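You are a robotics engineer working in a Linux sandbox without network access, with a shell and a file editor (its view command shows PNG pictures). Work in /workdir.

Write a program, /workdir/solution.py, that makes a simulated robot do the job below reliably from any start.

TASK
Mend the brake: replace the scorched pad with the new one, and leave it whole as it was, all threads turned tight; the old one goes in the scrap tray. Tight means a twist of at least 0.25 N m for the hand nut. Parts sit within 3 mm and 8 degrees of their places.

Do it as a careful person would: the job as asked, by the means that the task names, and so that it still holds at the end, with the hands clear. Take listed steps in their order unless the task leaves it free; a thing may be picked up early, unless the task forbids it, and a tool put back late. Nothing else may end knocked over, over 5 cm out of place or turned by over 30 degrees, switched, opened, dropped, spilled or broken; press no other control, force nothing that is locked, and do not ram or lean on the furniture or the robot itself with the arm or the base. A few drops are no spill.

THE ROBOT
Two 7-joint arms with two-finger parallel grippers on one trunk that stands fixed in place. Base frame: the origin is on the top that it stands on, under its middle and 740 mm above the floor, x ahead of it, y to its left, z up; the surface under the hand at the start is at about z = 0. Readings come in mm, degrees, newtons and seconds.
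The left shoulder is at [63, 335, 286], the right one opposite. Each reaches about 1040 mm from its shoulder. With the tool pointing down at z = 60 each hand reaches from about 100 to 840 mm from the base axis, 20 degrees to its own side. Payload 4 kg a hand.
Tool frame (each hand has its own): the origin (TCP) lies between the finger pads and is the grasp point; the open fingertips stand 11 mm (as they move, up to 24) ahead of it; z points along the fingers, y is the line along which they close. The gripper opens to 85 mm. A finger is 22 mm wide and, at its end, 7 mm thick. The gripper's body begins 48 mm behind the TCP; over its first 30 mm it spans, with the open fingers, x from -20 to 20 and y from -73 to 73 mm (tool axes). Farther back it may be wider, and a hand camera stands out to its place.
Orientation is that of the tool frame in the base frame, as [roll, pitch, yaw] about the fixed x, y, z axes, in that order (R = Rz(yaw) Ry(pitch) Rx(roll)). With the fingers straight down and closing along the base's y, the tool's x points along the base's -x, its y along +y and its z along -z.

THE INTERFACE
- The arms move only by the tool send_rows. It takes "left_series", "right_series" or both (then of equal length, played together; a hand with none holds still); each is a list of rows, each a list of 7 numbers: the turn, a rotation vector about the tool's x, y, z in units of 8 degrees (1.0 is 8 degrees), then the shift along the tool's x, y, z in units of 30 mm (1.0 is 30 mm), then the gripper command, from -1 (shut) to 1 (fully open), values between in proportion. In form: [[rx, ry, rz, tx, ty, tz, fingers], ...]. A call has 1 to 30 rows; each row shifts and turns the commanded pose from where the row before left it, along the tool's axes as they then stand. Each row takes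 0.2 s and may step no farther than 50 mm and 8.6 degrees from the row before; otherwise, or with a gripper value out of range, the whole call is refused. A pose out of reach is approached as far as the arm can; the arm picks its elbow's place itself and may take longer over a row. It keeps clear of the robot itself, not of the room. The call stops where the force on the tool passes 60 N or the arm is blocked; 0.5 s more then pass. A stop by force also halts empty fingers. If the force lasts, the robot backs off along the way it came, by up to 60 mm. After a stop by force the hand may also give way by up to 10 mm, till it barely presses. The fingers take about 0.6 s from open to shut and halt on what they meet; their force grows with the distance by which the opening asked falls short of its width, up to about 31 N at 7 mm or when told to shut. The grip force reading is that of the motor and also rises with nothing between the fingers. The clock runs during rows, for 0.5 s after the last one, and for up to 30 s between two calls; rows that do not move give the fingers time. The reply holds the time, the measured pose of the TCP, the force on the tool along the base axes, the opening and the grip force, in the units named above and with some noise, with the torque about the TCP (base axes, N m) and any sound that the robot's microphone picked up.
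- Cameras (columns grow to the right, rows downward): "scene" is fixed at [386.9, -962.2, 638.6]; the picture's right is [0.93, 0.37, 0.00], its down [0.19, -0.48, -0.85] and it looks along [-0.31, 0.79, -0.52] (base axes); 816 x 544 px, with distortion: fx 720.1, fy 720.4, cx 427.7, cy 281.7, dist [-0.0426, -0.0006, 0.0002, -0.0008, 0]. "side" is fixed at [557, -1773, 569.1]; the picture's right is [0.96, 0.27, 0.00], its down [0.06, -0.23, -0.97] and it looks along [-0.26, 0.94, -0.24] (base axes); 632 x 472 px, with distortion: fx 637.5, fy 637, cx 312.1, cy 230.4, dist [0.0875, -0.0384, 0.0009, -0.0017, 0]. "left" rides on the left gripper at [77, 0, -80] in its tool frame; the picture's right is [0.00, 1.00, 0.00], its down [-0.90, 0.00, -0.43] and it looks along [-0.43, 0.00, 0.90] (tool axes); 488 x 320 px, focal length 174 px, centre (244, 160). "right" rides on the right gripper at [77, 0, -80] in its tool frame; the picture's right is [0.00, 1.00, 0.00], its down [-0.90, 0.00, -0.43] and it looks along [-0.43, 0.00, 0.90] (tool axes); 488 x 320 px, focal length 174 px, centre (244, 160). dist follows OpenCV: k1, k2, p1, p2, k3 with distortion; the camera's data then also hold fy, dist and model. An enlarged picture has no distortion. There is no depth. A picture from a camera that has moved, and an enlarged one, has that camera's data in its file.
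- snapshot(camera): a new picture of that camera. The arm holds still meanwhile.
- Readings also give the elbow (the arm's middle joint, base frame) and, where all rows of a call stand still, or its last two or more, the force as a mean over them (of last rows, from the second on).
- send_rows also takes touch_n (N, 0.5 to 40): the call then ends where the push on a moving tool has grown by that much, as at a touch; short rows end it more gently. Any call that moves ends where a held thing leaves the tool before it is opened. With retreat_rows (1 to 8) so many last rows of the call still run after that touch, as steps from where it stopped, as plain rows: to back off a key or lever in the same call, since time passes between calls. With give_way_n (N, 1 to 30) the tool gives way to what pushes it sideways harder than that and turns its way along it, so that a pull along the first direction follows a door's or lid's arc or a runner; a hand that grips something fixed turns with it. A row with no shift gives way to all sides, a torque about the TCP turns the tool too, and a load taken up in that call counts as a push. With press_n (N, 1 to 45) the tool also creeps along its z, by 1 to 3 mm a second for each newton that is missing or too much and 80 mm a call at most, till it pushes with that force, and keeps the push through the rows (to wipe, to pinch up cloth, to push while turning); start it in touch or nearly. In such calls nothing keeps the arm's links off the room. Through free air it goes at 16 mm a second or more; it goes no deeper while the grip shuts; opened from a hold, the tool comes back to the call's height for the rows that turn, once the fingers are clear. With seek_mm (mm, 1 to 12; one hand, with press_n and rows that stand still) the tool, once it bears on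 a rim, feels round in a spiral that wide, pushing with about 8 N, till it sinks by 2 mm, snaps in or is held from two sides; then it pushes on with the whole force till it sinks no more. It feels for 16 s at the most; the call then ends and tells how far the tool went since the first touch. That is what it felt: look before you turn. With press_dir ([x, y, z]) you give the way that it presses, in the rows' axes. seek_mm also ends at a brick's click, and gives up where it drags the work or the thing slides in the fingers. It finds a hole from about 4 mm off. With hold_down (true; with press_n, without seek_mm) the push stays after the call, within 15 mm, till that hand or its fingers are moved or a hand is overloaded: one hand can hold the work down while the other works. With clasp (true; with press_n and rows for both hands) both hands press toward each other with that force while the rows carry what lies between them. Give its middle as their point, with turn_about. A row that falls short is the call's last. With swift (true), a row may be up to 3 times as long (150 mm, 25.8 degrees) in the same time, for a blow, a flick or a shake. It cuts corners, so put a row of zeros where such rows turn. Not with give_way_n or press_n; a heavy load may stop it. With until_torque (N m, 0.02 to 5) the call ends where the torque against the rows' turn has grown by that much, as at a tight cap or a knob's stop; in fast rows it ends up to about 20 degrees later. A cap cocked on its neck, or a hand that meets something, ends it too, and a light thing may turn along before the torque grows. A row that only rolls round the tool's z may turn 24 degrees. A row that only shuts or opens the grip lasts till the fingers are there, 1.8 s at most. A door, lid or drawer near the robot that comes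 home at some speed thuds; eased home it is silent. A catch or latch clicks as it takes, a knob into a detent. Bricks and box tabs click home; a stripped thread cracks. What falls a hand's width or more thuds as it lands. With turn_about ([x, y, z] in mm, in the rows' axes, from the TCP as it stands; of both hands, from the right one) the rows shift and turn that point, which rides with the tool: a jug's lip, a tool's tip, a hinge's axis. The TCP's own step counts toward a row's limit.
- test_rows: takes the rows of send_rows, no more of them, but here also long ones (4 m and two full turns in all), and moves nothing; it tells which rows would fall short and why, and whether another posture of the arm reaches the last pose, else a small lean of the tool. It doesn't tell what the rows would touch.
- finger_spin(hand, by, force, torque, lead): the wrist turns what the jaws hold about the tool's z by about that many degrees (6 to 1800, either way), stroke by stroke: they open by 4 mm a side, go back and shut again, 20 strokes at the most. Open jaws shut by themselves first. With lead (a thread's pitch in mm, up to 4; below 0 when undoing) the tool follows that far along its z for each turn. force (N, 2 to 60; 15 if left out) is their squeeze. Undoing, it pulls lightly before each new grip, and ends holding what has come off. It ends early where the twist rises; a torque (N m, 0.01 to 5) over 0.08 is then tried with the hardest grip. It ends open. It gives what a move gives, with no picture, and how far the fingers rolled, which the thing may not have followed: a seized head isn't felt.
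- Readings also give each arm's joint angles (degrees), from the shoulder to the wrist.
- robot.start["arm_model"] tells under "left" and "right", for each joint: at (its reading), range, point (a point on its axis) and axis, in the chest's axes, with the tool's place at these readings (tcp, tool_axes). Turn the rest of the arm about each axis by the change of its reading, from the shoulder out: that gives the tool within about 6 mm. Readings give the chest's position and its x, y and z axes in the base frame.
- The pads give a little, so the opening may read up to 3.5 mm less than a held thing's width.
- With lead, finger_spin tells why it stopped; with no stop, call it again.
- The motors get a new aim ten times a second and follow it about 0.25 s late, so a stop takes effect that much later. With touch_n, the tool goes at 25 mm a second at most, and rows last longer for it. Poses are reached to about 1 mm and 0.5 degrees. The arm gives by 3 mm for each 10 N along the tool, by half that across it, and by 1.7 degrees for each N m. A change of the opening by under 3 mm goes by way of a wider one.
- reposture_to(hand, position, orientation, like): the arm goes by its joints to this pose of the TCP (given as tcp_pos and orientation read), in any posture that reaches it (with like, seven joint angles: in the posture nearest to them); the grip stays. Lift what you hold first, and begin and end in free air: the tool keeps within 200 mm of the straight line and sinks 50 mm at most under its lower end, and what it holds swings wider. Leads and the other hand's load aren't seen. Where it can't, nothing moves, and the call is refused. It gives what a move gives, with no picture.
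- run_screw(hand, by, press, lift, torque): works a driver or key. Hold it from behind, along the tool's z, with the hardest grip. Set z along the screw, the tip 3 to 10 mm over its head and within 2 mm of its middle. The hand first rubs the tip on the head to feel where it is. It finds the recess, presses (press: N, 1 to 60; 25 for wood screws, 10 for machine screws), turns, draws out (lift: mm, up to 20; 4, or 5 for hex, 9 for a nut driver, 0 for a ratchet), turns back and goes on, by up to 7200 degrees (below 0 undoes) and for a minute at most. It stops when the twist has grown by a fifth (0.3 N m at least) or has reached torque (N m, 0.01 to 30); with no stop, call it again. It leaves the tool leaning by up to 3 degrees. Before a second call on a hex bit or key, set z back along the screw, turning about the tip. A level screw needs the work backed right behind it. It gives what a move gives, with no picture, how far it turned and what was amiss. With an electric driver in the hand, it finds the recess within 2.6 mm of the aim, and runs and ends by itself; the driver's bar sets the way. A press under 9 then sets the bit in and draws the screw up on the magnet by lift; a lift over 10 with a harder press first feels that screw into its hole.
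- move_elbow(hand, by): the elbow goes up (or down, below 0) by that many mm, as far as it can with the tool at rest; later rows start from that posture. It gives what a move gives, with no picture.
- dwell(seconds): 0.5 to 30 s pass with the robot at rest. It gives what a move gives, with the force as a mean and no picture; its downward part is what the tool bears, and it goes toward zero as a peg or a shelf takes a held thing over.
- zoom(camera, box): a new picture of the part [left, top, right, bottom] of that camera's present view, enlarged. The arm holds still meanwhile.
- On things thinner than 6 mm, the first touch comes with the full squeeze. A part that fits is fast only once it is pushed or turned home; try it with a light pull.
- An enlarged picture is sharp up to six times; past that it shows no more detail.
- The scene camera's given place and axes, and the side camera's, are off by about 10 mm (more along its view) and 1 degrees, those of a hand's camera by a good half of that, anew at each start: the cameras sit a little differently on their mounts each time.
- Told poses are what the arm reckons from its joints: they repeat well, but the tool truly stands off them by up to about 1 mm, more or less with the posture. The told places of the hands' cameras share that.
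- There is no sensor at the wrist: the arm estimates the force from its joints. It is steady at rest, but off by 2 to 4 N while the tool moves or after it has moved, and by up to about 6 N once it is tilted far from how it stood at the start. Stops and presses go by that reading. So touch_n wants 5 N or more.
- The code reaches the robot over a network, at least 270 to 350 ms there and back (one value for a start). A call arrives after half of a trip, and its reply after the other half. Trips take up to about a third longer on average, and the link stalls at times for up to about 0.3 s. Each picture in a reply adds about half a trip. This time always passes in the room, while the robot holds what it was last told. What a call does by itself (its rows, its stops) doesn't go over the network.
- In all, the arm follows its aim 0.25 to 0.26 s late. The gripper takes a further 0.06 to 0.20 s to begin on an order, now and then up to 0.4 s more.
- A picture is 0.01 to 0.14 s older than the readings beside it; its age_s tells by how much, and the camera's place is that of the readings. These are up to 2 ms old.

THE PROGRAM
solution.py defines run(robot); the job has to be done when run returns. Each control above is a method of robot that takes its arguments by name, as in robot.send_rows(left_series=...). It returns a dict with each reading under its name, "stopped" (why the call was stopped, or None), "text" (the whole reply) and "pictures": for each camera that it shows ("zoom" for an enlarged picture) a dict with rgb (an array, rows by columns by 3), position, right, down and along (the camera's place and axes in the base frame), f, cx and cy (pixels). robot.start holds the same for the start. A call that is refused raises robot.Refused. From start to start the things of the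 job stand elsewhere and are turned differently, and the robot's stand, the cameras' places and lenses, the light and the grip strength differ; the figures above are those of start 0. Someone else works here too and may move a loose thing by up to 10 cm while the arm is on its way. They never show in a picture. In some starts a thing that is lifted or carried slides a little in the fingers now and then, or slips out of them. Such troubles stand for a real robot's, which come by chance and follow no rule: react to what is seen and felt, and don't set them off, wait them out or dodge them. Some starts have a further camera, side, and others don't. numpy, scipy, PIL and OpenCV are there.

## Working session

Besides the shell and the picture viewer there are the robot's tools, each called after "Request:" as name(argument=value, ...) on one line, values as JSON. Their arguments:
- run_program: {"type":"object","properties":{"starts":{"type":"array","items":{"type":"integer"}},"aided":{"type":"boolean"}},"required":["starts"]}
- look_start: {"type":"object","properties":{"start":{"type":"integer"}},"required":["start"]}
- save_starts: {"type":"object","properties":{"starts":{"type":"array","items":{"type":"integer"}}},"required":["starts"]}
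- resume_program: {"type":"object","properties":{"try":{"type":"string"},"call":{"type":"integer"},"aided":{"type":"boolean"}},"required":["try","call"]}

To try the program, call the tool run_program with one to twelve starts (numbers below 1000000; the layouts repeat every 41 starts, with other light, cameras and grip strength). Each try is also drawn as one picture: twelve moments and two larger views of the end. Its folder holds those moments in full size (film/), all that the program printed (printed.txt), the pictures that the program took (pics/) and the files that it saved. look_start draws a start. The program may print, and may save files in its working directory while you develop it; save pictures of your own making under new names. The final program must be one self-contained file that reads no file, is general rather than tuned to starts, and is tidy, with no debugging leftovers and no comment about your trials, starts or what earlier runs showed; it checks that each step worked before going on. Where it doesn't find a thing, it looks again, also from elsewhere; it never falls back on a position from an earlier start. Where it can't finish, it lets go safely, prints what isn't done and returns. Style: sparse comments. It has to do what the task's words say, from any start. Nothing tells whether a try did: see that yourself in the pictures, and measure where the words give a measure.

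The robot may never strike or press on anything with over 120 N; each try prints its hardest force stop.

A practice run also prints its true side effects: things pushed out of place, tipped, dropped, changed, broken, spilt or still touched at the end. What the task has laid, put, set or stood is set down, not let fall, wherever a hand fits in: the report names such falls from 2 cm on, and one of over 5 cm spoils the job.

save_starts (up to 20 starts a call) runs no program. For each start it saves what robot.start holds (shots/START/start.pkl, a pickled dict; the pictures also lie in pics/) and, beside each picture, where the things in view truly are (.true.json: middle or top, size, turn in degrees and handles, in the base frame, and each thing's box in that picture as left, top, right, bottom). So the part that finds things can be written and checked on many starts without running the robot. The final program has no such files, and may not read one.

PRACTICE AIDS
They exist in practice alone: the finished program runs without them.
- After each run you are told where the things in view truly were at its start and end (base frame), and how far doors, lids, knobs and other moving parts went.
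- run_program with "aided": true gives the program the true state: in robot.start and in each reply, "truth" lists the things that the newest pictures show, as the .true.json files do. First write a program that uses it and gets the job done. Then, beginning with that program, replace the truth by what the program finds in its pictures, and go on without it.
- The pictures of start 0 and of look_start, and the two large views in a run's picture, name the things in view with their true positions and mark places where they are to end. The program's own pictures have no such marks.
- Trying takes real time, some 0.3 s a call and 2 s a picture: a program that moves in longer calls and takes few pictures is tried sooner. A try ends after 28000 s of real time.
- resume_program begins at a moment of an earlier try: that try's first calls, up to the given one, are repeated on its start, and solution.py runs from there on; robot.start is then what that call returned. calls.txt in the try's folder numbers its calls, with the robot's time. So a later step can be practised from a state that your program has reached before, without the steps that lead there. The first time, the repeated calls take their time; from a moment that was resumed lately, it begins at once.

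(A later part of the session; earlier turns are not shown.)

```bash
cd /workdir; cat > mont.py <<'E'
import pickle,numpy as np,cv2,sys
def mont(starts,cam,out,w=544,cols=3):
    ims=[]
    for s in starts:
        d=pickle.load(open(f'shots/{s}/start.pkl','rb'))
        if cam not in d['pictures']: continue
        im=d['pictures'][cam]['rgb'][:,:,::-1].copy()
        im=cv2.resize(im,(w,w*2//3),interpolation=cv2.INTER_AREA)
        cv2.putText(im,str(s),(5,25),0,0.9,(0,255,255),2)
        ims.append(im)
    while len(ims)%cols: ims.append(ims[0]*0)
    cv2.imwrite(out,np.vstack([np.hstack(ims[i:i+cols]) for i in range(0,len(ims),cols)]))
mont([2,3,5,7,8,9,10,12,16,17,19,20],'scene','pics/m1.png')
mont([21,26,27,28,35,39,40,41,42,43,44,45],'scene','pics/m2.png')
E
python3 mont.py; python3 - <<'E'
import pickle,cv2
for s in range(60):
    d=pickle.load(open(f'/workdir/shots/{s}/start.pkl','rb'))
    print(s,[(k,v['rgb'].shape[:2],round(v['f'])) for k,v in d['pictures'].items()],d['pictures']['scene']['position'],d['chest position'],d['right_tcp_pos'])
E
```

```text
0 [('scene', (544, 816), 720), ('right', (320, 488), 174), ('left', (320, 488), 174), ('side', (472, 632), 638)] [ 386.9 -962.2  638.6] [-0.1, 0.1, 285.7] [395.3, -486.5, 394.9]
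1 [('scene', (544, 816), 720), ('right', (320, 488), 174), ('left', (320, 488), 174), ('side', (472, 632), 626)] [  619.6 -1049.8   624.3] [-0.2, 0.1, 286.0] [383.4, -500.2, 330.6]
2 [('scene', (544, 816), 720), ('right', (320, 488), 174), ('left', (320, 488), 174), ('side', (472, 632), 593)] [-697.4 -862.2 1212. ] [0.0, 0.0, 285.7] [495.8, -224.4, 297.0]
3 [('scene', (544, 816), 720), ('right', (320, 488), 174), ('left', (320, 488), 174), ('side', (472, 632), 638)] [1023.2  476.   845.4] [-0.2, -0.0, 285.8] [413.0, -521.3, 372.3]
4 [('scene', (544, 816), 720), ('right', (320, 488), 174), ('left', (320, 488), 174), ('side', (472, 632), 638)] [  812.  -1198.6   764.9] [-0.1, -0.1, 285.6] [405.4, -465.7, 389.1]
5 [('scene', (544, 816), 668), ('right', (320, 488), 174), ('left', (320, 488), 174), ('side', (472, 632), 555)] [ 38.8 335.8 663. ] [-0.1, 0.0, 285.7] [434.7, -572.7, 337.2]
6 [('scene', (544, 816), 693), ('right', (320, 488), 174), ('left', (320, 488), 174), ('side', (472, 632), 638)] [ 365.  -948.1  785.5] [0.0, -0.1, 285.9] [489.9, -535.9, 323.9]
7 [('scene', (544, 816), 720), ('right', (320, 488), 174), ('left', (320, 488), 174), ('side', (472, 632), 638)] [438.8 863.8 691.1] [0.1, -0.0, 285.8] [368.4, 72.9, 394.9]
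8 [('scene', (544, 816), 720), ('right', (320, 488), 174), ('left', (320, 488), 174), ('side', (472, 632), 638)] [-538.2 -969.4  453.7] [0.2, 0.1, 285.9] [340.3, -161.5, 394.9]
9 [('scene', (544, 816), 650), ('right', (320, 488), 174), ('left', (320, 488), 174), ('side', (472, 632), 638)] [ 990.9 -551.7  650. ] [0.1, -0.3, 285.9] [450.1, -521.4, 310.3]
10 [('scene', (544, 816), 720), ('right', (320, 488), 174), ('left', (320, 488), 174), ('side', (472, 632), 638)] [-528.6  920.6 1056.6] [-0.1, -0.0, 285.7] [425.8, -440.5, 360.0]
11 [('scene', (544, 816), 720), ('right', (320, 488), 174), ('left', (320, 488), 174), ('side', (472, 632), 638)] [  203.9 -1174.2   363.3] [-0.0, 0.2, 285.7] [453.1, -474.7, 382.2]
12 [('scene', (544, 816), 720), ('right', (320, 488), 174), ('left', (320, 488), 174), ('side', (472, 632), 594)] [-733.9  731.7  809. ] [-0.1, -0.2, 285.9] [372.8, 43.9, 352.2]
13 [('scene', (544, 816), 708), ('right', (320, 488), 174), ('left', (320, 488), 174), ('side', (472, 632), 638)] [ 258.4 -976.1  781.2] [-0.1, -0.0, 285.7] [407.8, -426.6, 327.5]
14 [('scene', (544, 816), 720), ('right', (320, 488), 174), ('left', (320, 488), 174), ('side', (472, 632), 638)] [  470.4 -1106.3   638.4] [0.1, -0.1, 285.8] [472.1, -562.7, 288.1]
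15 [('scene', (544, 816), 720), ('right', (320, 488), 174), ('left', (320, 488), 174), ('side', (472, 632), 638)] [  396.4 -1216.8   866.5] [-0.1, -0.0, 285.8] [374.2, -502.9, 375.3]
16 [('scene', (544, 816), 629), ('right', (320, 488), 174), ('left', (320, 488), 174), ('side', (472, 632), 638)] [ 468.3 -549.9  676.7] [-0.2, 0.1, 285.7] [374.2, 42.8, 342.6]
17 [('scene', (544, 816), 430), ('right', (320, 488), 174), ('left', (320, 488), 174), ('side', (472, 632), 638)] [-96.  -12.2 788.7] [-0.0, -0.0, 286.0] [389.7, -494.8, 351.8]
18 [('scene', (544, 816), 720), ('right', (320, 488), 174), ('left', (320, 488), 174), ('side', (472, 632), 544)] [  479.2 -1337.3   951.2] [0.0, -0.1, 285.8] [346.0, -522.7, 392.0]
19 [('scene', (544, 816), 720), ('right', (320, 488), 174), ('left', (320, 488), 174), ('side', (472, 632), 556)] [-292.   460.9  663.6] [0.1, -0.0, 285.8] [454.2, -469.3, 303.5]
20 [('scene', (544, 816), 720), ('right', (320, 488), 174), ('left', (320, 488), 174), ('side', (472, 632), 638)] [645.8 668.2 855.8] [-0.0, -0.0, 285.8] [430.2, -617.3, 290.7]
21 [('scene', (544, 816), 720), ('right', (320, 488), 174), ('left', (320, 488), 174), ('side', (472, 632), 638)] [ 324.4 -772.5  796.8] [0.1, 0.0, 285.7] [410.1, -474.9, 327.7]
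22 [('scene', (544, 816), 720), ('right', (320, 488), 174), ('left', (320, 488), 174), ('side', (472, 632), 638)] [   14.2 -1431.5   812.2] [0.0, 0.1, 285.6] [472.7, -610.8, 299.8]
23 [('scene', (544, 816), 714), ('right', (320, 488), 174), ('left', (320, 488), 174), ('side', (472, 632), 638)] [ 225.3 -921.7  746.8] [0.0, -0.0, 285.7] [343.3, -524.6, 377.5]
24 [('scene', (544, 816), 720), ('right', (320, 488), 174), ('left', (320, 488), 174), ('side', (472, 632), 638)] [  361.  -1295.9   870.7] [0.0, 0.1, 285.7] [398.8, -571.0, 335.7]
25 [('scene', (544, 816), 614), ('right', (320, 488), 174), ('left', (320, 488), 174), ('side', (472, 632), 638)] [  349.5 -1029.4   739.6] [0.0, -0.1, 285.7] [423.5, -622.0, 302.6]
26 [('scene', (544, 816), 712), ('right', (320, 488), 174), ('left', (320, 488), 174), ('side', (472, 632), 638)] [644.4 398.6 723.1] [0.1, 0.1, 285.8] [383.6, -534.2, 363.4]
27 [('scene', (544, 816), 720), ('right', (320, 488), 174), ('left', (320, 488), 174), ('side', (472, 632), 560)] [-1124.5   411.8   581.4] [0.2, 0.1, 285.6] [397.6, -485.5, 377.9]
28 [('scene', (544, 816), 720), ('right', (320, 488), 174), ('left', (320, 488), 174), ('side', (472, 632), 588)] [-766.2  -33.   819. ] [0.1, 0.1, 285.9] [376.1, 13.2, 339.2]
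29 [('scene', (544, 816), 675), ('right', (320, 488), 174), ('left', (320, 488), 174), ('side', (472, 632), 638)] [ 895.6 -598.6  796.3] [0.1, 0.2, 285.8] [404.6, -625.9, 337.4]
30 [('scene', (544, 816), 720), ('right', (320, 488), 174), ('left', (320, 488), 174), ('side', (472, 632), 584)] [  198.9 -1193.2   884.4] [0.1, -0.0, 285.8] [417.5, -467.8, 371.6]
31 [('scene', (544, 816), 647), ('right', (320, 488), 174), ('left', (320, 488), 174), ('side', (472, 632), 638)] [  390.9 -1029.    672.9] [-0.1, -0.1, 285.9] [441.2, -478.4, 377.7]
32 [('scene', (544, 816), 720), ('right', (320, 488), 174), ('left', (320, 488), 174), ('side', (472, 632), 518)] [  415.2 -1035.7   627.6] [-0.0, -0.0, 285.8] [458.7, -599.1, 307.4]
33 [('scene', (544, 816), 686), ('right', (320, 488), 174), ('left', (320, 488), 174), ('side', (472, 632), 638)] [  342.  -1138.5   622.4] [-0.1, -0.1, 285.8] [432.4, -615.8, 288.3]
34 [('scene', (544, 816), 720), ('right', (320, 488), 174), ('left', (320, 488), 174), ('side', (472, 632), 616)] [  390.2 -1243.5   937.6] [-0.1, -0.1, 286.0] [437.1, -450.0, 303.4]
35 [('scene', (544, 816), 720), ('right', (320, 488), 174), ('left', (320, 488), 174), ('side', (472, 632), 638)] [-639.7 -169.2  844.1] [0.2, -0.0, 286.0] [374.7, 29.6, 304.5]
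36 [('scene', (544, 816), 720), ('right', (320, 488), 174), ('left', (320, 488), 174), ('side', (472, 632), 638)] [  471.3 -1284.5   881.6] [0.1, -0.1, 285.8] [361.7, -481.9, 380.7]
37 [('scene', (544, 816), 720), ('right', (320, 488), 174), ('left', (320, 488), 174), ('side', (472, 632), 638)] [  151.2 -1524.8   538.2] [0.1, -0.1, 285.8] [403.3, -570.7, 296.0]
38 [('scene', (544, 816), 720), ('right', (320, 488), 174), ('left', (320, 488), 174), ('side', (472, 632), 638)] [  418.4 -1298.4   886.3] [-0.0, 0.1, 285.8] [425.7, -546.4, 384.5]
39 [('scene', (544, 816), 652), ('right', (320, 488), 174), ('left', (320, 488), 174), ('side', (472, 632), 638)] [549.9 385.7 778.4] [0.1, 0.1, 285.9] [364.5, -510.4, 357.7]
40 [('scene', (544, 816), 669), ('right', (320, 488), 174), ('left', (320, 488), 174), ('side', (472, 632), 546)] [-638.2 -206.3  485.6] [-0.1, -0.0, 285.9] [401.3, -482.3, 318.5]
41 [('scene', (544, 816), 720), ('right', (320, 488), 174), ('left', (320, 488), 174), ('side', (472, 632), 638)] [ 317.3 -991.3  733.9] [-0.0, 0.1, 285.7] [426.3, -620.0, 290.4]
42 [('scene', (544, 816), 720), ('right', (320, 488), 174), ('left', (320, 488), 174), ('side', (472, 632), 638)] [  623.5 -1282.1   913.9] [-0.3, -0.2, 285.8] [416.4, -469.0, 333.9]
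43 [('scene', (544, 816), 682), ('right', (320, 488), 174), ('left', (320, 488), 174), ('side', (472, 632), 638)] [-337.1 -424.4  682.2] [0.0, 0.1, 286.0] [481.4, -253.6, 319.6]
44 [('scene', (544, 816), 636), ('right', (320, 488), 174), ('left', (320, 488), 174), ('side', (472, 632), 638)] [629.4 429.9 693.8] [-0.1, 0.1, 285.9] [439.1, -573.5, 348.5]
45 [('scene', (544, 816), 720), ('right', (320, 488), 174), ('left', (320, 488), 174), ('side', (472, 632), 565)] [  601.3 -1201.6   887.4] [0.1, 0.0, 285.7] [348.7, -521.2, 394.6]
46 [('scene', (544, 816), 720), ('right', (320, 488), 174), ('left', (320, 488), 174), ('side', (472, 632), 638)] [  397.  -1253.5   915.1] [0.2, -0.2, 285.7] [365.5, -513.5, 384.2]
47 [('scene', (544, 816), 720), ('right', (320, 488), 174), ('left', (320, 488), 174), ('side', (472, 632), 638)] [  473.3 -1372.2   745.2] [0.1, -0.2, 285.9] [443.2, -490.1, 342.4]
48 [('scene', (544, 816), 720), ('right', (320, 488), 174), ('left', (320, 488), 174), ('side', (472, 632), 638)] [ 588.9 1115.1  893.5] [-0.1, -0.1, 285.7] [369.5, 69.2, 330.7]
49 [('scene', (544, 816), 720), ('right', (320, 488), 174), ('left', (320, 488), 174), ('side', (472, 632), 614)] [-338.4  597.6  603.1] [-0.0, 0.1, 286.1] [421.5, -183.9, 362.1]
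50 [('scene', (544, 816), 720), ('right', (320, 488), 174), ('left', (320, 488), 174), ('side', (472, 632), 638)] [  777.6 -1146.2   878. ] [-0.2, -0.1, 285.8] [398.4, -429.2, 342.6]
51 [('scene', (544, 816), 720), ('right', (320, 488), 174), ('left', (320, 488), 174), ('side', (472, 632), 638)] [-193.   512.7  415.3] [-0.2, 0.2, 285.6] [338.0, -482.8, 378.5]
52 [('scene', (544, 816), 720), ('right', (320, 488), 174), ('left', (320, 488), 174), ('side', (472, 632), 638)] [  272.3 -1026.2   698.6] [-0.1, -0.1, 285.8] [403.0, -517.6, 296.0]
53 [('scene', (544, 816), 673), ('right', (320, 488), 174), ('left', (320, 488), 174), ('side', (472, 632), 638)] [ 457.6 -441.6  811.4] [0.1, -0.1, 285.8] [376.5, 9.1, 266.3]
54 [('scene', (544, 816), 720), ('right', (320, 488), 174), ('left', (320, 488), 174), ('side', (472, 632), 638)] [  426.8 -1270.6   974.6] [-0.0, 0.0, 285.9] [387.3, -460.0, 349.9]
55 [('scene', (544, 816), 708), ('right', (320, 488), 174), ('left', (320, 488), 174), ('side', (472, 632), 638)] [ 340.2 -979.6  774. ] [0.1, -0.1, 285.8] [441.4, -505.6, 354.9]
56 [('scene', (544, 816), 657), ('right', (320, 488), 174), ('left', (320, 488), 174), ('side', (472, 632), 638)] [ 282.5 -854.7  758.4] [-0.0, -0.1, 285.7] [356.9, -516.2, 344.5]
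57 [('scene', (544, 816), 633), ('right', (320, 488), 174), ('left', (320, 488), 174), ('side', (472, 632), 638)] [ 503.5 -612.6  480.8] [-0.1, 0.2, 285.8] [374.7, 38.9, 333.5]
58 [('scene', (544, 816), 420), ('right', (320, 488), 174), ('left', (320, 488), 174), ('side', (472, 632), 638)] [-113.   -46.1  789.2] [0.0, -0.1, 285.6] [462.4, -600.4, 289.2]
59 [('scene', (544, 816), 720), ('right', (320, 488), 174), ('left', (320, 488), 174), ('side', (472, 632), 638)] [  543.5 -1076.2   726.7] [0.1, -0.0, 286.0] [464.6, -548.2, 289.4]
```

View /workdir/pics/m1.png

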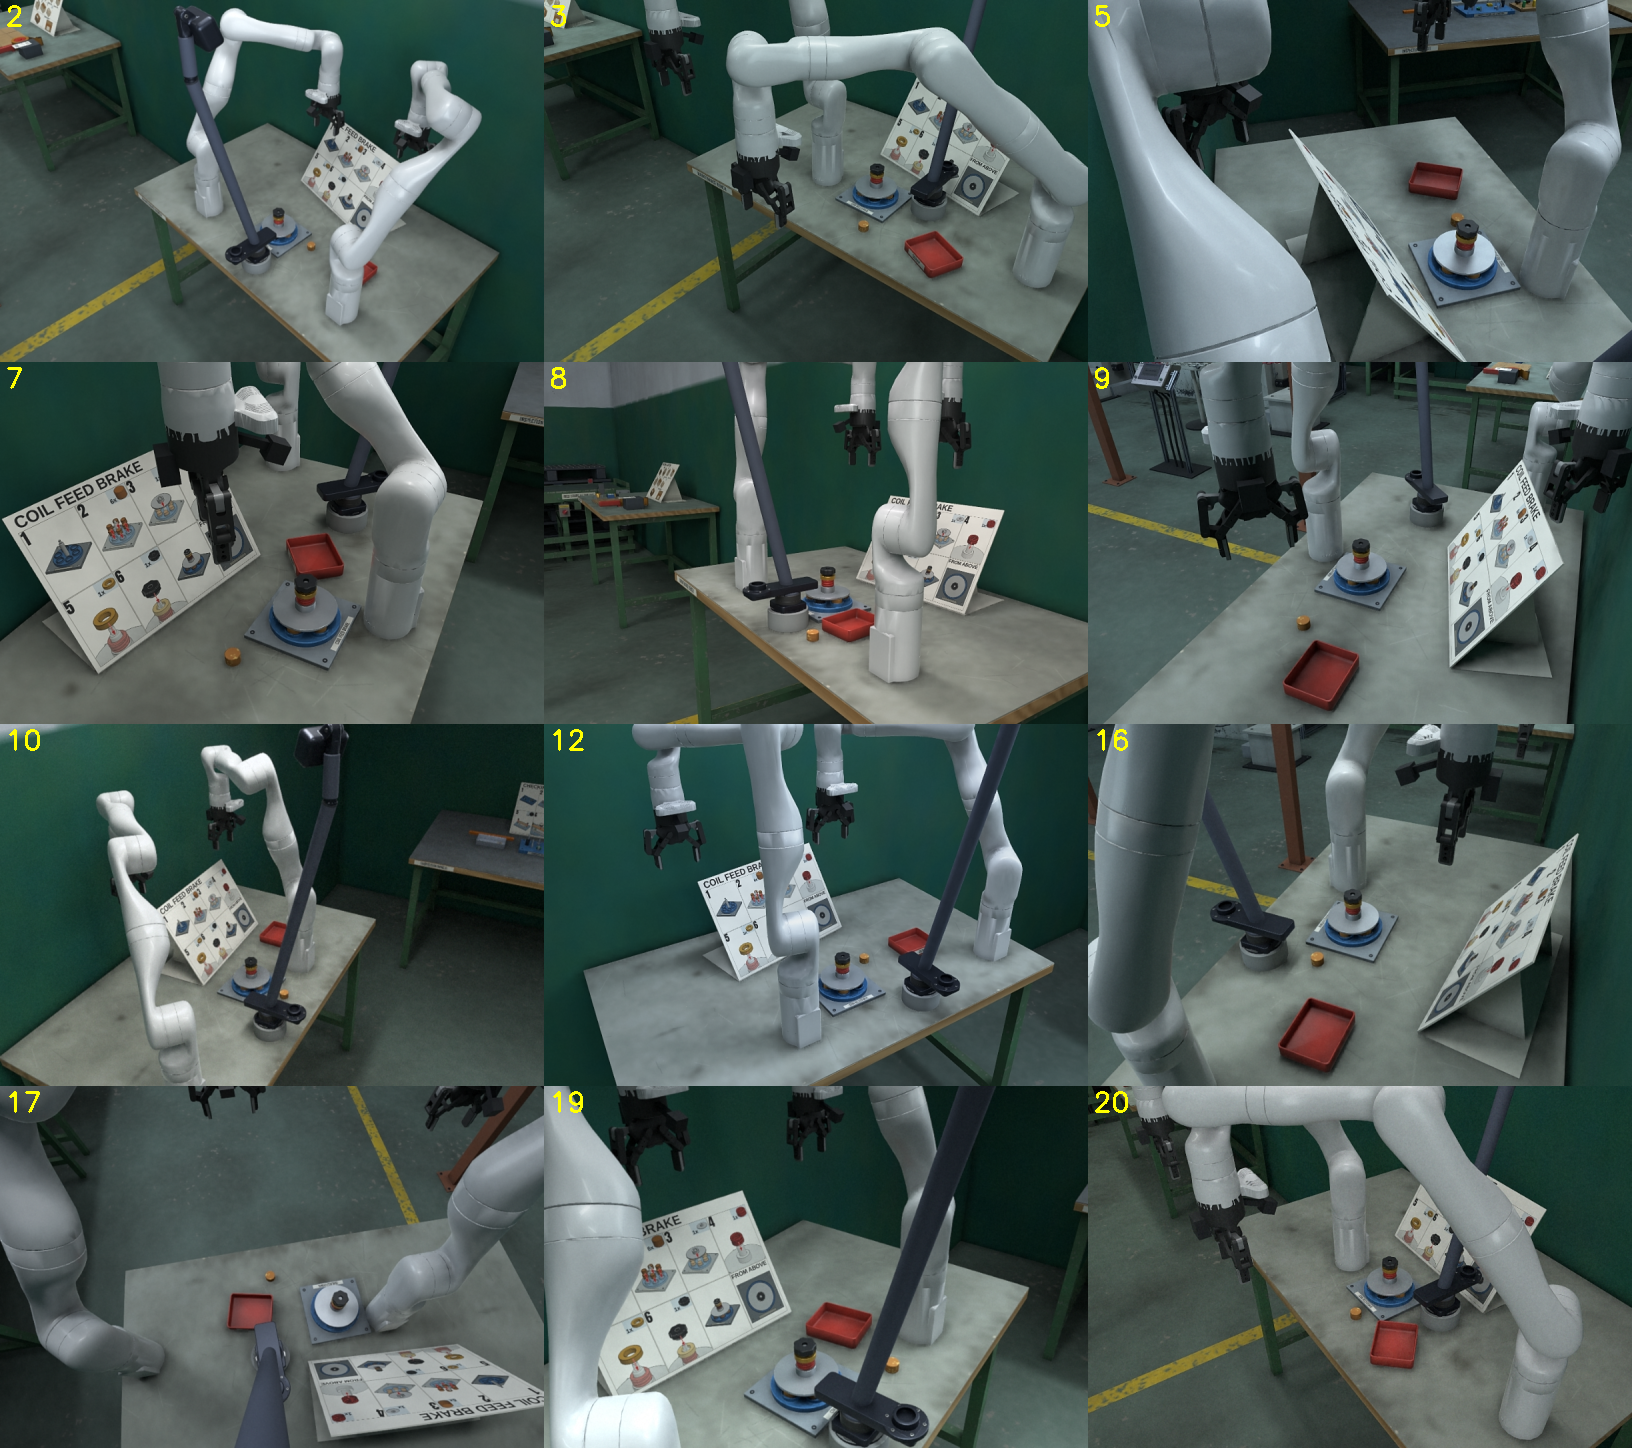

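View /workdir/pics/m2.png

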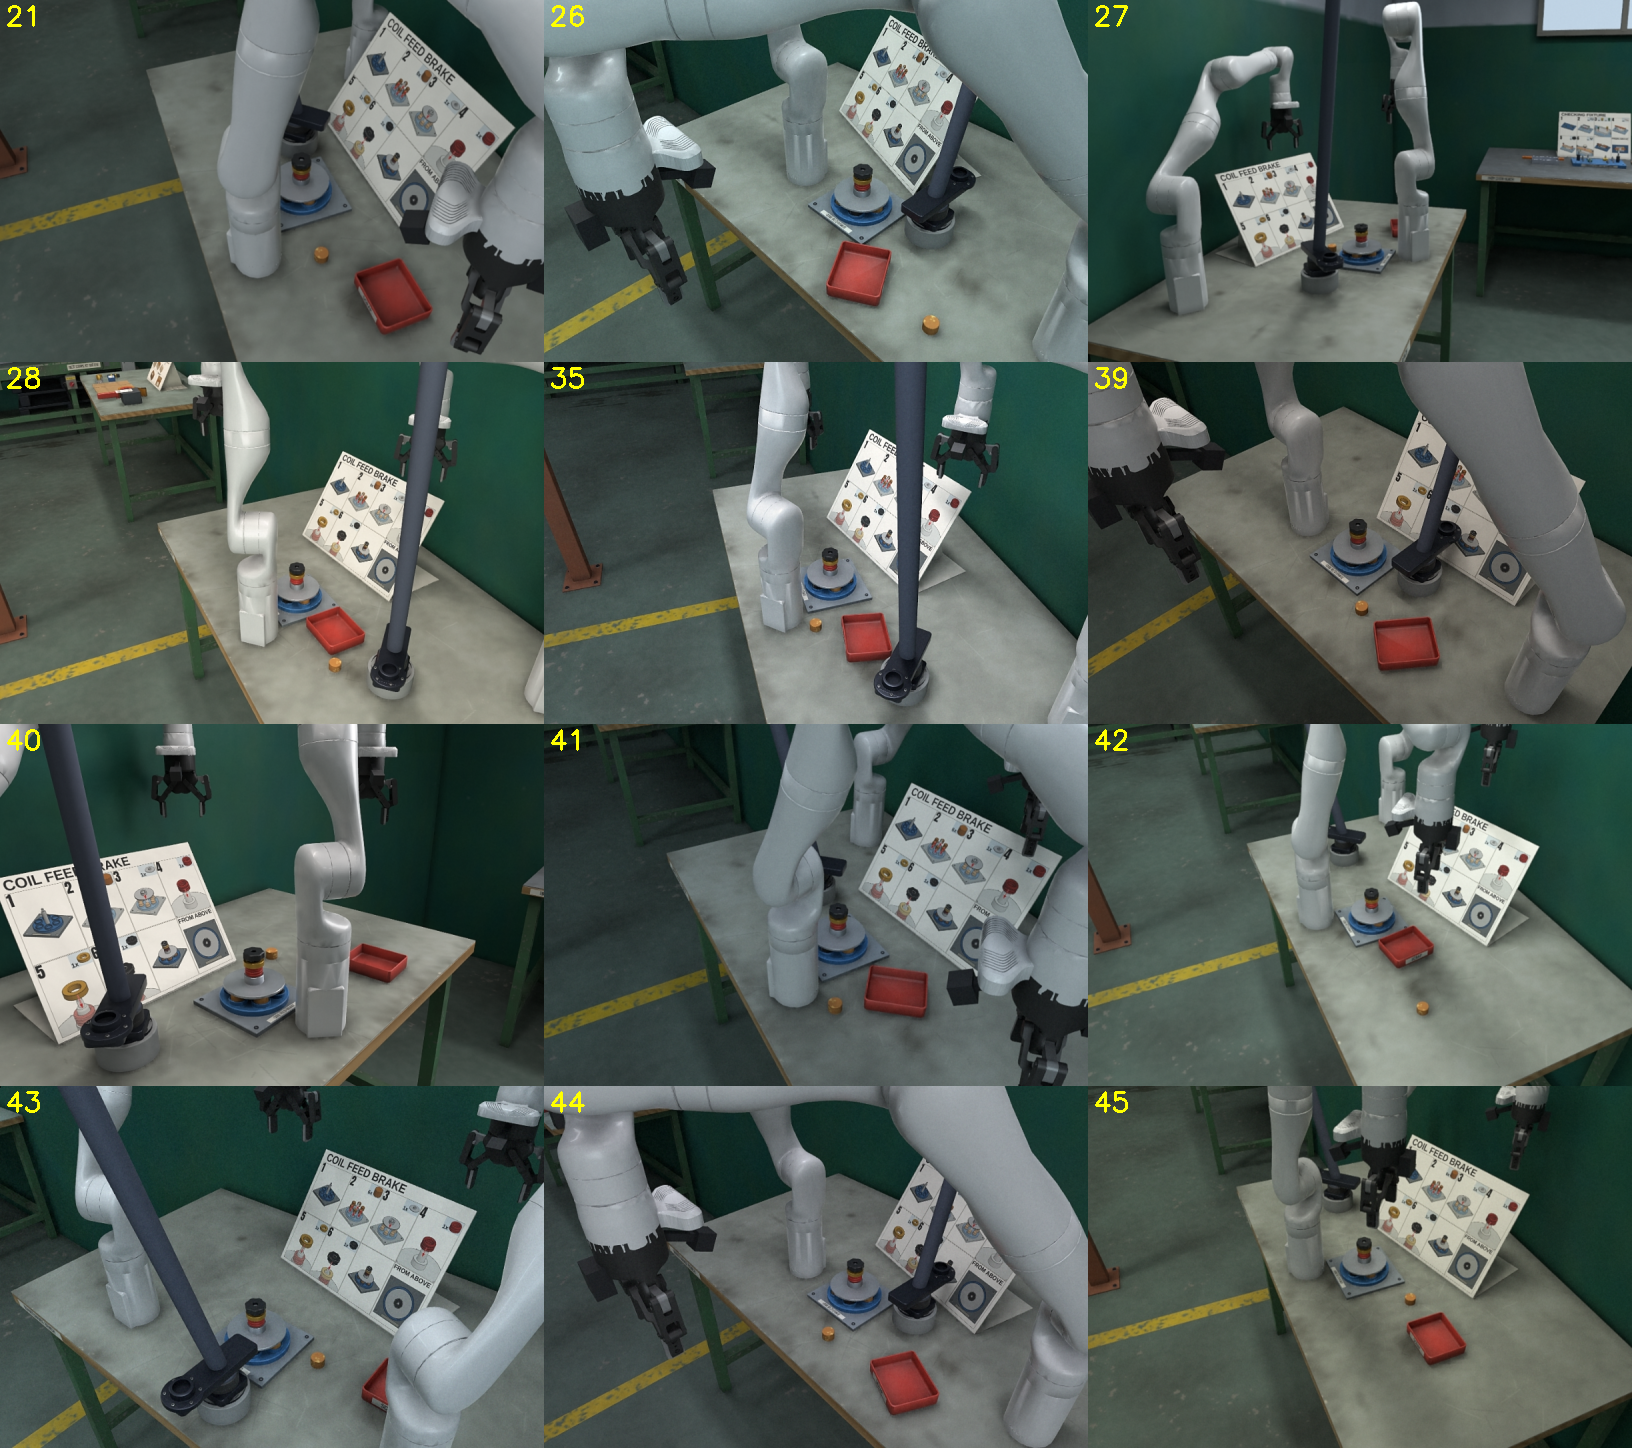

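```bash
cd /workdir; cat > solution.py <<'E'
import numpy as np, time
from scipy.spatial.transform import Rotation as Rot
def run(robot):
    s=robot.start
    print([m for m in dir(robot) if not m.startswith('_')])
    for t in s['truth']: print(t)
    T={t['name']:t for t in s['truth']}
    for n in ('leaflet','pressure plate'):
        b=T[n]['box']
        c=((b[0]+b[2])/2,(b[1]+b[3])/2); h=max(b[2]-b[0],b[3]-b[1])*(0.55 if n=='leaflet' else 1.0)
        r=robot.zoom(camera='scene',box=[int(c[0]-h),int(c[1]-h*0.8),int(c[0]+h),int(c[1]+h*0.8)])
        print(r['text']); print({k:(v if k!='rgb' else v.shape) for k,v in r['pictures']['zoom'].items()})
    r=robot.send_rows(right_series=[[0,0,0,0,0,-0.3,1]])
    print(r['text'],list(r['pictures']),list(r))
    r=robot.test_rows(right_series=[[0,0,0,6,4,3,1],[0,0,10,0,0,0,1],[0,0,0,6,0,3,1]])
    print(r)
    r=robot.snapshot(camera='right')
    print(r['text'],list(r['pictures']),list(r))
    r=robot.zoom(camera='right',box=[200,0,320,80])
    print(r['text']); print({k:(v if k!='rgb' else v.shape) for k,v in r['pictures']['zoom'].items()})
E
```

```text
(no output)
```

Request:
run_program(starts=[45], aided=true)

```text
start 45: the program crashed; ended at 0 s after 0 calls; force stops 0; side effects: none; picture: runs/005_start45/film.png
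truly, at the start (base frame, mm): new pad middle [368.0, -346.0, 10.0], turned 86.0 degrees; pad middle [243.0, -314.0, 32.0], turned -45.0 degrees; pad middle [255.0, -272.0, 32.0], turned -45.0 degrees; pressure plate middle [212.0, -283.0, 52.0], turned -45.0 degrees; brake spring middle [212.0, -283.0, 73.0], turned -45.0 degrees; thrust collar middle [212.0, -283.0, 88.0], turned -45.0 degrees; hand nut middle [212.0, -283.0, 102.0], turned -45.0 degrees; scorched pad middle [201.0, -325.0, 32.0], turned -45.0 degrees; scrap tray top [467.0, -453.0, 4.0], turned -45.0 degrees; leaflet middle [381.0, -88.0, 133.0], turned -29.0 degrees; scrap tray middle [467.0, -453.0, 15.0], turned -45.0 degrees
truly, at the end (base frame, mm): new pad middle [368.0, -346.0, 10.0], turned 86.0 degrees; pad middle [243.0, -314.0, 32.0], turned -45.0 degrees; pad middle [255.0, -272.0, 32.0], turned -45.0 degrees; pressure plate middle [212.0, -283.0, 52.0], turned -45.0 degrees; brake spring middle [212.0, -283.0, 73.0], turned -45.0 degrees; thrust collar middle [212.0, -283.0, 88.0], turned -45.0 degrees; hand nut middle [212.0, -283.0, 102.0], turned -45.0 degrees; scorched pad middle [201.0, -325.0, 32.0], turned -45.0 degrees; scrap tray top [467.0, -453.0, 4.0], turned -45.0 degrees; leaflet middle [381.0, -88.0, 133.0], turned -29.0 degrees; scrap tray middle [467.0, -453.0, 15.0], turned -45.0 degrees
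['Refused', 'start']
{'name': 'new pad', 'centre': [368.0, -346.0, 10.0], 'size': [28.0, 28.0, 20.0], 'yaw': 86.0, 'tilt': 0, 'foot_top_z': [0.0, 20.0]}
{'name': 'pad', 'centre': [243.0, -314.0, 32.0], 'size': [28.0, 28.0, 20.0], 'yaw': -45.0, 'tilt': 0, 'foot_top_z': [22.0, 42.0]}
{'name': 'pad', 'centre': [255.0, -272.0, 32.0], 'size': [28.0, 28.0, 20.0], 'yaw': -45.0, 'tilt': 0, 'foot_top_z': [22.0, 42.0]}
{'name': 'pressure plate', 'centre': [212.0, -283.0, 52.0], 'size': [120.0, 120.0, 21.0], 'yaw': -45.0, 'tilt': 0, 'foot_top_z': [42.0, 63.0]}
{'name': 'brake spring', 'centre': [212.0, -283.0, 73.0], 'size': [35.0, 33.0, 20.0], 'yaw': -45.0, 'tilt': 0, 'foot_top_z': [63.0, 83.0]}
{'name': 'thrust collar', 'centre': [212.0, -283.0, 88.0], 'size': [40.0, 38.0, 10.0], 'yaw': -45.0, 'tilt': 0, 'foot_top_z': [83.0, 93.0]}
{'name': 'hand nut', 'centre': [212.0, -283.0, 102.0], 'size': [42.0, 41.0, 18.0], 'yaw': -45.0, 'tilt': 0, 'foot_top_z': [93.0, 111.0]}
{'name': 'scorched pad', 'centre': [201.0, -325.0, 32.0], 'size': [28.0, 28.0, 20.0], 'yaw': -45.0, 'tilt': 0, 'foot_top_z': [22.0, 42.0]}
{'name': 'scrap tray', 'top': [467.0, -453.0, 4.0], 'size': [108.0, 88.0], 'yaw': -45.0}
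{'name': 'leaflet', 'centre': [381.0, -88.0, 133.0], 'size': [420.0, 193.0, 265.0], 'yaw': -29.0, 'tilt': 0, 'foot_top_z': [0.0, 265.0]}
{'name': 'scrap tray', 'centre': [467.0, -453.0, 15.0], 'size': [120.0, 100.0, 30.0], 'yaw': -45.0, 'tilt': 0, 'foot_top_z': [0.0, 30.0]}
Traceback (most recent call last):
  File "solution.py", line 9, in run
    b=T[n]['box']
      ~~~~^^^^^^^
KeyError: 'box'
```

```bash
cd /workdir; cat > solution.py <<'E'
import numpy as np, time
from scipy.spatial.transform import Rotation as Rot
def proj(c,p):
    d=np.array(p,float)-c['position']; z=d@c['along']
    return c['cx']+c['f']*(d@c['right'])/z, c['cy']+c['f']*(d@c['down'])/z, c['f']/z
def run(robot):
    s=robot.start
    T={t['name']:t for t in s['truth']}
    for n,k in (('leaflet',220),('pressure plate',110)):
        u,v,sc=proj(s['pictures']['scene'],T[n]['centre']); h=k*sc
        r=robot.zoom(camera='scene',box=[int(u-h),int(v-h*0.8),int(u+h),int(v+h*0.8)])
        print(r['text']); print({k:(v if k!='rgb' else v.shape) for k,v in r['pictures']['zoom'].items()})
    r=robot.send_rows(right_series=[[0,0,0,0,0,-0.3,1]])
    print(r['text'],list(r['pictures']),list(r))
    r=robot.test_rows(right_series=[[0,0,0,6,4,3,1],[0,0,10,0,0,0,1],[0,0,0,6,0,3,1]])
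    print(r)
    r=robot.snapshot(camera='right')
    print(r['text'],list(r['pictures']),list(r))
    r=robot.zoom(camera='right',box=[200,0,320,80])
    print(r['text']); print({k:(v if k!='rgb' else v.shape) for k,v in r['pictures']['zoom'].items()})
E
```

```text
(no output)
```

Request:
run_program(starts=[45], aided=true)

```text
start 45: the program ran to its end; ended at 4 s after 6 calls; force stops 0; side effects: none; picture: runs/006_start45/film.png
truly, at the start (base frame, mm): new pad middle [368.0, -346.0, 10.0], turned 86.0 degrees; pad middle [243.0, -314.0, 32.0], turned -45.0 degrees; pad middle [255.0, -272.0, 32.0], turned -45.0 degrees; pressure plate middle [212.0, -283.0, 52.0], turned -45.0 degrees; brake spring middle [212.0, -283.0, 73.0], turned -45.0 degrees; thrust collar middle [212.0, -283.0, 88.0], turned -45.0 degrees; hand nut middle [212.0, -283.0, 102.0], turned -45.0 degrees; scorched pad middle [201.0, -325.0, 32.0], turned -45.0 degrees; scrap tray top [467.0, -453.0, 4.0], turned -45.0 degrees; leaflet middle [381.0, -88.0, 133.0], turned -29.0 degrees; scrap tray middle [467.0, -453.0, 15.0], turned -45.0 degrees
truly, at the end (base frame, mm): new pad middle [368.0, -346.0, 10.0], turned 86.0 degrees; pad middle [243.0, -314.0, 32.0], turned -45.0 degrees; pad middle [255.0, -272.0, 32.0], turned -45.0 degrees; pressure plate middle [212.0, -283.0, 52.0], turned -45.0 degrees; brake spring middle [212.0, -283.0, 73.0], turned -45.0 degrees; thrust collar middle [212.0, -283.0, 88.0], turned -45.0 degrees; hand nut middle [212.0, -283.0, 102.0], turned -45.0 degrees; scorched pad middle [201.0, -325.0, 32.0], turned -45.0 degrees; scrap tray top [467.0, -453.0, 4.0], turned -45.0 degrees; leaflet middle [381.0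, -88.0, 133.0], turned -29.0 degrees; scrap tray middle [467.0, -453.0, 15.0], turned -45.0 degrees
'right_tcp_pos', 'right_orientation', 'right_contact_force', 'right_torque', 'right_gripper_width', 'right_gripper_force', 'right_joint angles', 'right_elbow', "right joints allow a turn about the tool's z of", 'chest position', 'chest axes', 'truth', 'pictures']
{'stopped': None, 'text': "right hand would fall short: row 3 (row 3: the arm would meet the robot's body; short by 171.0 mm and 0.0 degrees; another posture of the arm reaches the last pose)", 'right hand would fall short': "row 3 (row 3: the arm would meet the robot's body; short by 171.0 mm and 0.0 degrees; another posture of the arm reaches the last pose)", 'truth': [{'name': 'new pad', 'centre': [368.0, -346.0, 10.0], 'size': [28.0, 28.0, 20.0], 'yaw': 86.0, 'tilt': 0, 'foot_top_z': [0.0, 20.0]}, {'name': 'pad', 'centre': [243.0, -314.0, 32.0], 'size': [28.0, 28.0, 20.0], 'yaw': -45.0, 'tilt': 0, 'foot_top_z': [22.0, 42.0]}, {'name': 'pad', 'centre': [255.0, -272.0, 32.0], 'size': [28.0, 28.0, 20.0], 'yaw': -45.0, 'tilt': 0, 'foot_top_z': [22.0, 42.0]}, {'name': 'pressure plate', 'centre': [212.0, -283.0, 52.0], 'size': [120.0, 120.0, 21.0], 'yaw': -45.0, 'tilt': 0, 'foot_top_z': [42.0, 63.0]}, {'name': 'brake spring', 'centre': [212.0, -283.0, 73.0], 'size': [35.0, 33.0, 20.0], 'yaw': -45.0, 'tilt': 0, 'foot_top_z': [63.0, 83.0]}, {'name': 'thrust collar', 'centre': [212.0, -283.0, 88.0], 'size': [40.0, 38.0, 10.0], 'yaw': -45.0, 'tilt': 0, 'foot_top_z': [83.0, 93.0]}, {'name': 'hand nut', 'centre': [212.0, -283.0, 102.0], 'size': [42.0, 41.0, 18.0], 'yaw': -45.0, 'tilt': 0, 'foot_top_z': [93.0, 111.0]}, {'name': 'scorched pad', 'centre': [201.0, -325.0, 32.0], 'size': [28.0, 28.0, 20.0], 'yaw': -45.0, 'tilt':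 0, 'foot_top_z': [22.0, 42.0]}, {'name': 'scrap tray', 'top': [467.0, -453.0, 4.0], 'size': [108.0, 88.0], 'yaw': -45.0}, {'name': 'leaflet', 'centre': [381.0, -88.0, 133.0], 'size': [420.0, 193.0, 265.0], 'yaw': -29.0, 'tilt': 0, 'foot_top_z': [0.0, 265.0]}, {'name': 'scrap tray', 'centre': [467.0, -453.0, 15.0], 'size': [120.0, 100.0, 30.0], 'yaw': -45.0, 'tilt': 0, 'foot_top_z': [0.0, 30.0]}], 'pictures': {}}
taken ['right'] ['stopped', 'text', 'taken', 'truth', 'pictures']
4.00 times; it has an f, cx and cy of its own
{'position': array([ 271.4, -521.8,  484.4]), 'right': array([ 1.7e-03,  1.0e+00, -1.0e-04]), 'down': array([ 0.9022, -0.0015,  0.4312]), 'along': array([ 4.312e-01, -8.000e-04, -9.022e-01]), 'f': 693.9, 'cx': 180.0, 'cy': 640.0, 'age_s': 0.107, 'rgb': (320, 488, 3)}
```

```bash
cd /workdir; ls -R runs/006_start45; cut -c1-900 runs/006_start45/printed.txt; cat runs/006_start45/calls.txt
```

```text
runs/006_start45:
calls.txt
film
film.png
pics
printed.txt
solution.py

runs/006_start45/film:
00_0s.png
01_0s.png
02_0s.png
03_0s.png
04_0s.png
05_0s.png
06_4s.png
07_4s.png
08_4s.png
09_4s.png
10_4s.png
11_4s.png

runs/006_start45/pics:
000_left.json
000_left.png
000_right.json
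000_right.png
000_scene.json
000_scene.png
000_side.json
000_side.png
001_zoom.json
001_zoom.png
002_zoom.json
002_zoom.png
005_right.json
005_right.png
006_zoom.json
006_zoom.png
2.83 times; it has an f, cx and cy of its own
{'position': array([  601.3, -1201.6,   887.4]), 'right': array([0.9235, 0.3836, 0.    ]), 'down': array([ 0.2513, -0.6051, -0.7554]), 'along': array([-0.2898,  0.6976, -0.6552]), 'f': 2037.6, 'cx': 64.6, 'cy': 518.3, 'age_s': 0.098, 'rgb': (542, 816, 3)}
5.58 times; it has an f, cx and cy of its own
{'position': array([  601.3, -1201.6,   887.4]), 'right': array([0.9235, 0.3836, 0.    ]), 'down': array([ 0.2513, -0.6051, -0.7554]), 'along': array([-0.2898,  0.6976, -0.6552]), 'f': 4021.3, 'cx': 434.0, 'cy': 344.4, 'age_s': 0.096, 'rgb': (542, 816, 3)}
clock: 1.9
left_tcp_pos: [539.2, -67.4, 318.9]
left_orientation: [-180.0, 0.0, 180.0]
left_contact_force: [-0.5, 0.0, -1.3]
left_torque: [-0.17, 0.15, 0.1]
left_gripper_width: 85.1
left_gripper_force: 0.0
left_joint angles: [39.2, 48.4, -1.3, 30.0, 1.0, 101.6, 140.1]
left_elbow: [306.9, 135.0, 564.8]
right_tcp_pos: [348.7, -521.1, 403.5]
right_orientation: [-180.0, 0.1, 179.9]
right_contact_force: [-0.7, -0.5, -0.4]
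right_torque: [-0.24, -0.06, -0.15]
right_gripper_width: 85.1
right_gripper_force: 0.1
right_joint angles: [-14.1, 3.9, 21.6, 84.9, -1.5, 91.3, -144.4]
right_elbow: [88.8, -342.9, 704.9]
right joints allow a turn about the tool's z of: [30.0, -320.0]
chest position: [0.1, 0.0, 285.7]
chest axes: [[1.0, 0.0, 0.0], [0.0, 1.0, 0.0], [0.0, 0.0, 1.0]] [] ['stopped', 'text', 'clock', 'left_tcp_pos', 'left_orientation', 'left_contact_force', 'left_torque', 'left_gripper_width', 'left_gripper_force', 'left_joint angles', 'left_elbow', 'right_tcp_pos', 'right_orientation', 'right_contact_force', 'right_torque', 'right_gripper_width', 'right_gripper_force', 'right_joint angles', 'right_elbow', "right joints allow a turn about the tool's z of", 'chest position', 'chest axes', 'truth', 'pictures']
{'stopped': None, 'text': "right hand would fall short: row 3 (row 3: the arm would meet the robot's body; short by 171.0 mm and 0.0 degrees; another posture of the arm reaches the last pose)", 'right hand would fall short': "row 3 (row 3: the arm would meet the robot's body; short by 171.0 mm and 0.0 degrees; another posture of the arm reaches the last pose)", 'truth': [{'name': 'new pad', 'centre': [368.0, -346.0, 10.0], 'size': [28.0, 28.0, 20.0], 'yaw': 86.0, 'tilt': 0, 'foot_top_z': [0.0, 20.0]}, {'name': 'pad', 'centre': [243.0, -314.0, 32.0], 'size': [28.0, 28.0, 20.0], 'yaw': -45.0, 'tilt': 0, 'foot_top_z': [22.0, 42.0]}, {'name': 'pad', 'centre': [255.0, -272.0, 32.0], 'size': [28.0, 28.0, 20.0], 'yaw': -45.0, 'tilt': 0, 'foot_top_z': [22.0, 42.0]}, {'name': 'pressure plate', 'centre': [212.0, -283.0, 52.0], 'size': [120.0, 120.0, 21.0], 'yaw': -45.0, 'tilt': 0, 'foot_top_z': [4
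taken ['right'] ['stopped', 'text', 'taken', 'truth', 'pictures']
4.00 times; it has an f, cx and cy of its own
{'position': array([ 271.4, -521.8,  484.4]), 'right': array([ 1.7e-03,  1.0e+00, -1.0e-04]), 'down': array([ 0.9022, -0.0015,  0.4312]), 'along': array([ 4.312e-01, -8.000e-04, -9.022e-01]), 'f': 693.9, 'cx': 180.0, 'cy': 640.0, 'age_s': 0.107, 'rgb': (320, 488, 3)}
1 0.2 s zoom
2 0.7 s zoom
3 1.9 s send_rows
4 2.3 s test_rows
5 2.6 s snapshot
6 3.2 s zoom
```

View /workdir/runs/006_start45/pics/001_zoom.png

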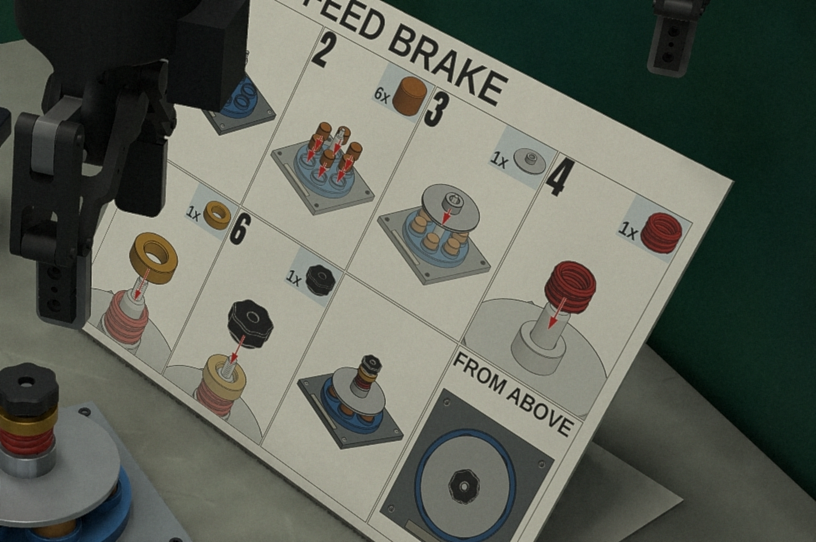

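View /workdir/runs/006_start45/pics/002_zoom.png

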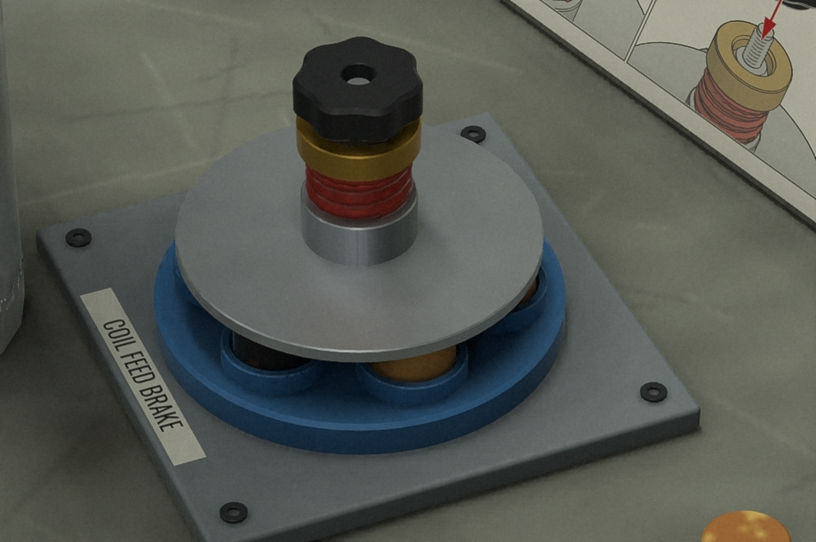

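```bash
cd /workdir; mkdir -p dev; cat > dev/explib.py <<'E'
import numpy as np, time, pickle
from scipy.spatial.transform import Rotation as Rot
np.set_printoptions(precision=2,suppress=True,linewidth=200)
def proj(c,p):
    d=np.array(p,float)-c['position']; z=d@c['along']
    return c['cx']+c['f']*(d@c['right'])/z, c['cy']+c['f']*(d@c['down'])/z, c['f']/z
def down(psi,tilt=0):
    a=np.radians(psi); x=np.array([np.cos(a),np.sin(a),0]); z=np.array([0,0,-1.])
    return np.c_[x,np.cross(z,x),z]@Rot.from_euler('y',tilt,degrees=True).as_matrix()
class X:
    def __init__(s,robot):
        s.r=robot; s.last=robot.start; s.g={'left':1,'right':1}; s.truth={}
        s.note(robot.start)
    def note(s,r):
        for t in r.get('truth',[]):
            if 'centre' in t: s.truth[t['name']]=t
        if 'left_tcp_pos' in r: s.last=r
        return r
    def pose(s,h):
        return np.array(s.last[h+'_tcp_pos']),Rot.from_euler('xyz',s.last[h+'_orientation'],degrees=True).as_matrix()
    def show(s,h,tag=''):
        r=s.last
        extra=[l for l in r['text'].split('\n') if not l.startswith(('left_','right_','chest','clock')) and 'joints allow' not in l]
        print(tag,'t',r['clock'],r[h+'_tcp_pos'],r[h+'_orientation'],'F',r[h+'_contact_force'],'T',r[h+'_torque'],'w',r[h+'_gripper_width'],r[h+'_gripper_force'],'q',r[h+'_joint angles'],r['stopped'],extra)
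    def rows(s,h,p,R,step=40,turn=None,g=None):
        p0,R0=s.pose(h); p=np.array(p,float)
        if R is None: R=R0
        rv=Rot.from_matrix(R0.T@R).as_rotvec()
        if turn is not None and rv[2]*turn<0: rv=rv/np.linalg.norm(rv)*(np.linalg.norm(rv)-2*np.pi)
        n=int(max(1,np.ceil(np.linalg.norm(p-p0)/step),np.ceil(np.degrees(np.linalg.norm(rv))/8)))
        rows=[];Rc=R0
        for i in range(n):
            rows.append([*(np.degrees(rv)/n/8),*(Rc.T@(p-p0)/n/30),s.g[h] if g is None else g])
            Rc=Rc@Rot.from_rotvec(rv/n).as_matrix()
        return [[float(v) for v in r] for r in rows]
    def move(s,h,p,R=None,step=40,turn=None,tag='move',**kw):
        rows=s.rows(h,p,R,step,turn)
        for i in range(0,len(rows),30):
            s.note(s.r.send_rows(**{h+'_series':rows[i:i+30]},**kw))
            if s.last['stopped']: break
        s.show(h,tag+str(np.round(p,1)))
    def grip(s,h,w):
        s.g[h]=w/42.5-1
        s.note(s.r.send_rows(**{h+'_series':[[0,0,0,0,0,0,s.g[h]]]})); s.show(h,'grip%g'%w)
    def zoomat(s,cam,p,rad,c=None):
        if c is None: c=s.note(s.r.snapshot(camera=cam))['pictures'][cam]
        u,v,sc=proj(c,p); H,W=c['rgb'].shape[:2]; hh=rad*sc; hw=hh*W/H
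        box=[int(max(0,u-hw)),int(max(0,v-hh)),int(min(W,u+hw)),int(min(H,v+hh))]
        return s.note(s.r.zoom(camera=cam,box=box))['pictures']['zoom']
E
cat > dev/e1.py <<'E'
def run(robot):
    x=X(robot); h='left'; sc=robot.start['pictures']['scene']; sd=robot.start['pictures']['side']
    c=np.array(x.truth['hand nut']['centre'])
    p,R=x.pose('right')
    x.zoomat('side',p+[0,0,110],150,sd)
    x.move('right',p,down(-90))
    x.zoomat('side',p+[0,0,110],150,sd)
    x.move('right',[300,-620,350],down(-90))
    x.zoomat('scene',[0,0,100],120,sc)
    p,R=x.pose(h)
    x.move(h,[450,-60,380],down(180))
    x.move(h,[c[0],c[1],330],down(-150))
    x.move(h,[c[0],c[1],230],down(-60))
    x.move(h,[c[0],c[1],230],down(-60))
    x.zoomat(h,[c[0],c[1],60],100)
    x.move(h,[c[0],c[1],140],down(-60))
    x.zoomat(h,[c[0],c[1],100],35)
    x.grip(h,60)
    x.move(h,[c[0],c[1],117],down(-60),step=10)
    x.move(h,[c[0],c[1],117],down(-60),step=10)
    x.grip(h,0)
    x.zoomat(h,[c[0],c[1],100],35)
    x.zoomat('scene',[c[0],c[1],110],60,sc)
    for k in range(4):
        r=x.note(robot.finger_spin(hand=h,by=-720,force=30,lead=-1.25)); x.show(h,'spin')
        x.zoomat('scene',[c[0],c[1],110],60,sc)
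        print(x.truth['hand nut'])
        if r[h+'_gripper_force']>5: break
E
cat dev/explib.py dev/e1.py > solution.py
```

```text
(no output)
```

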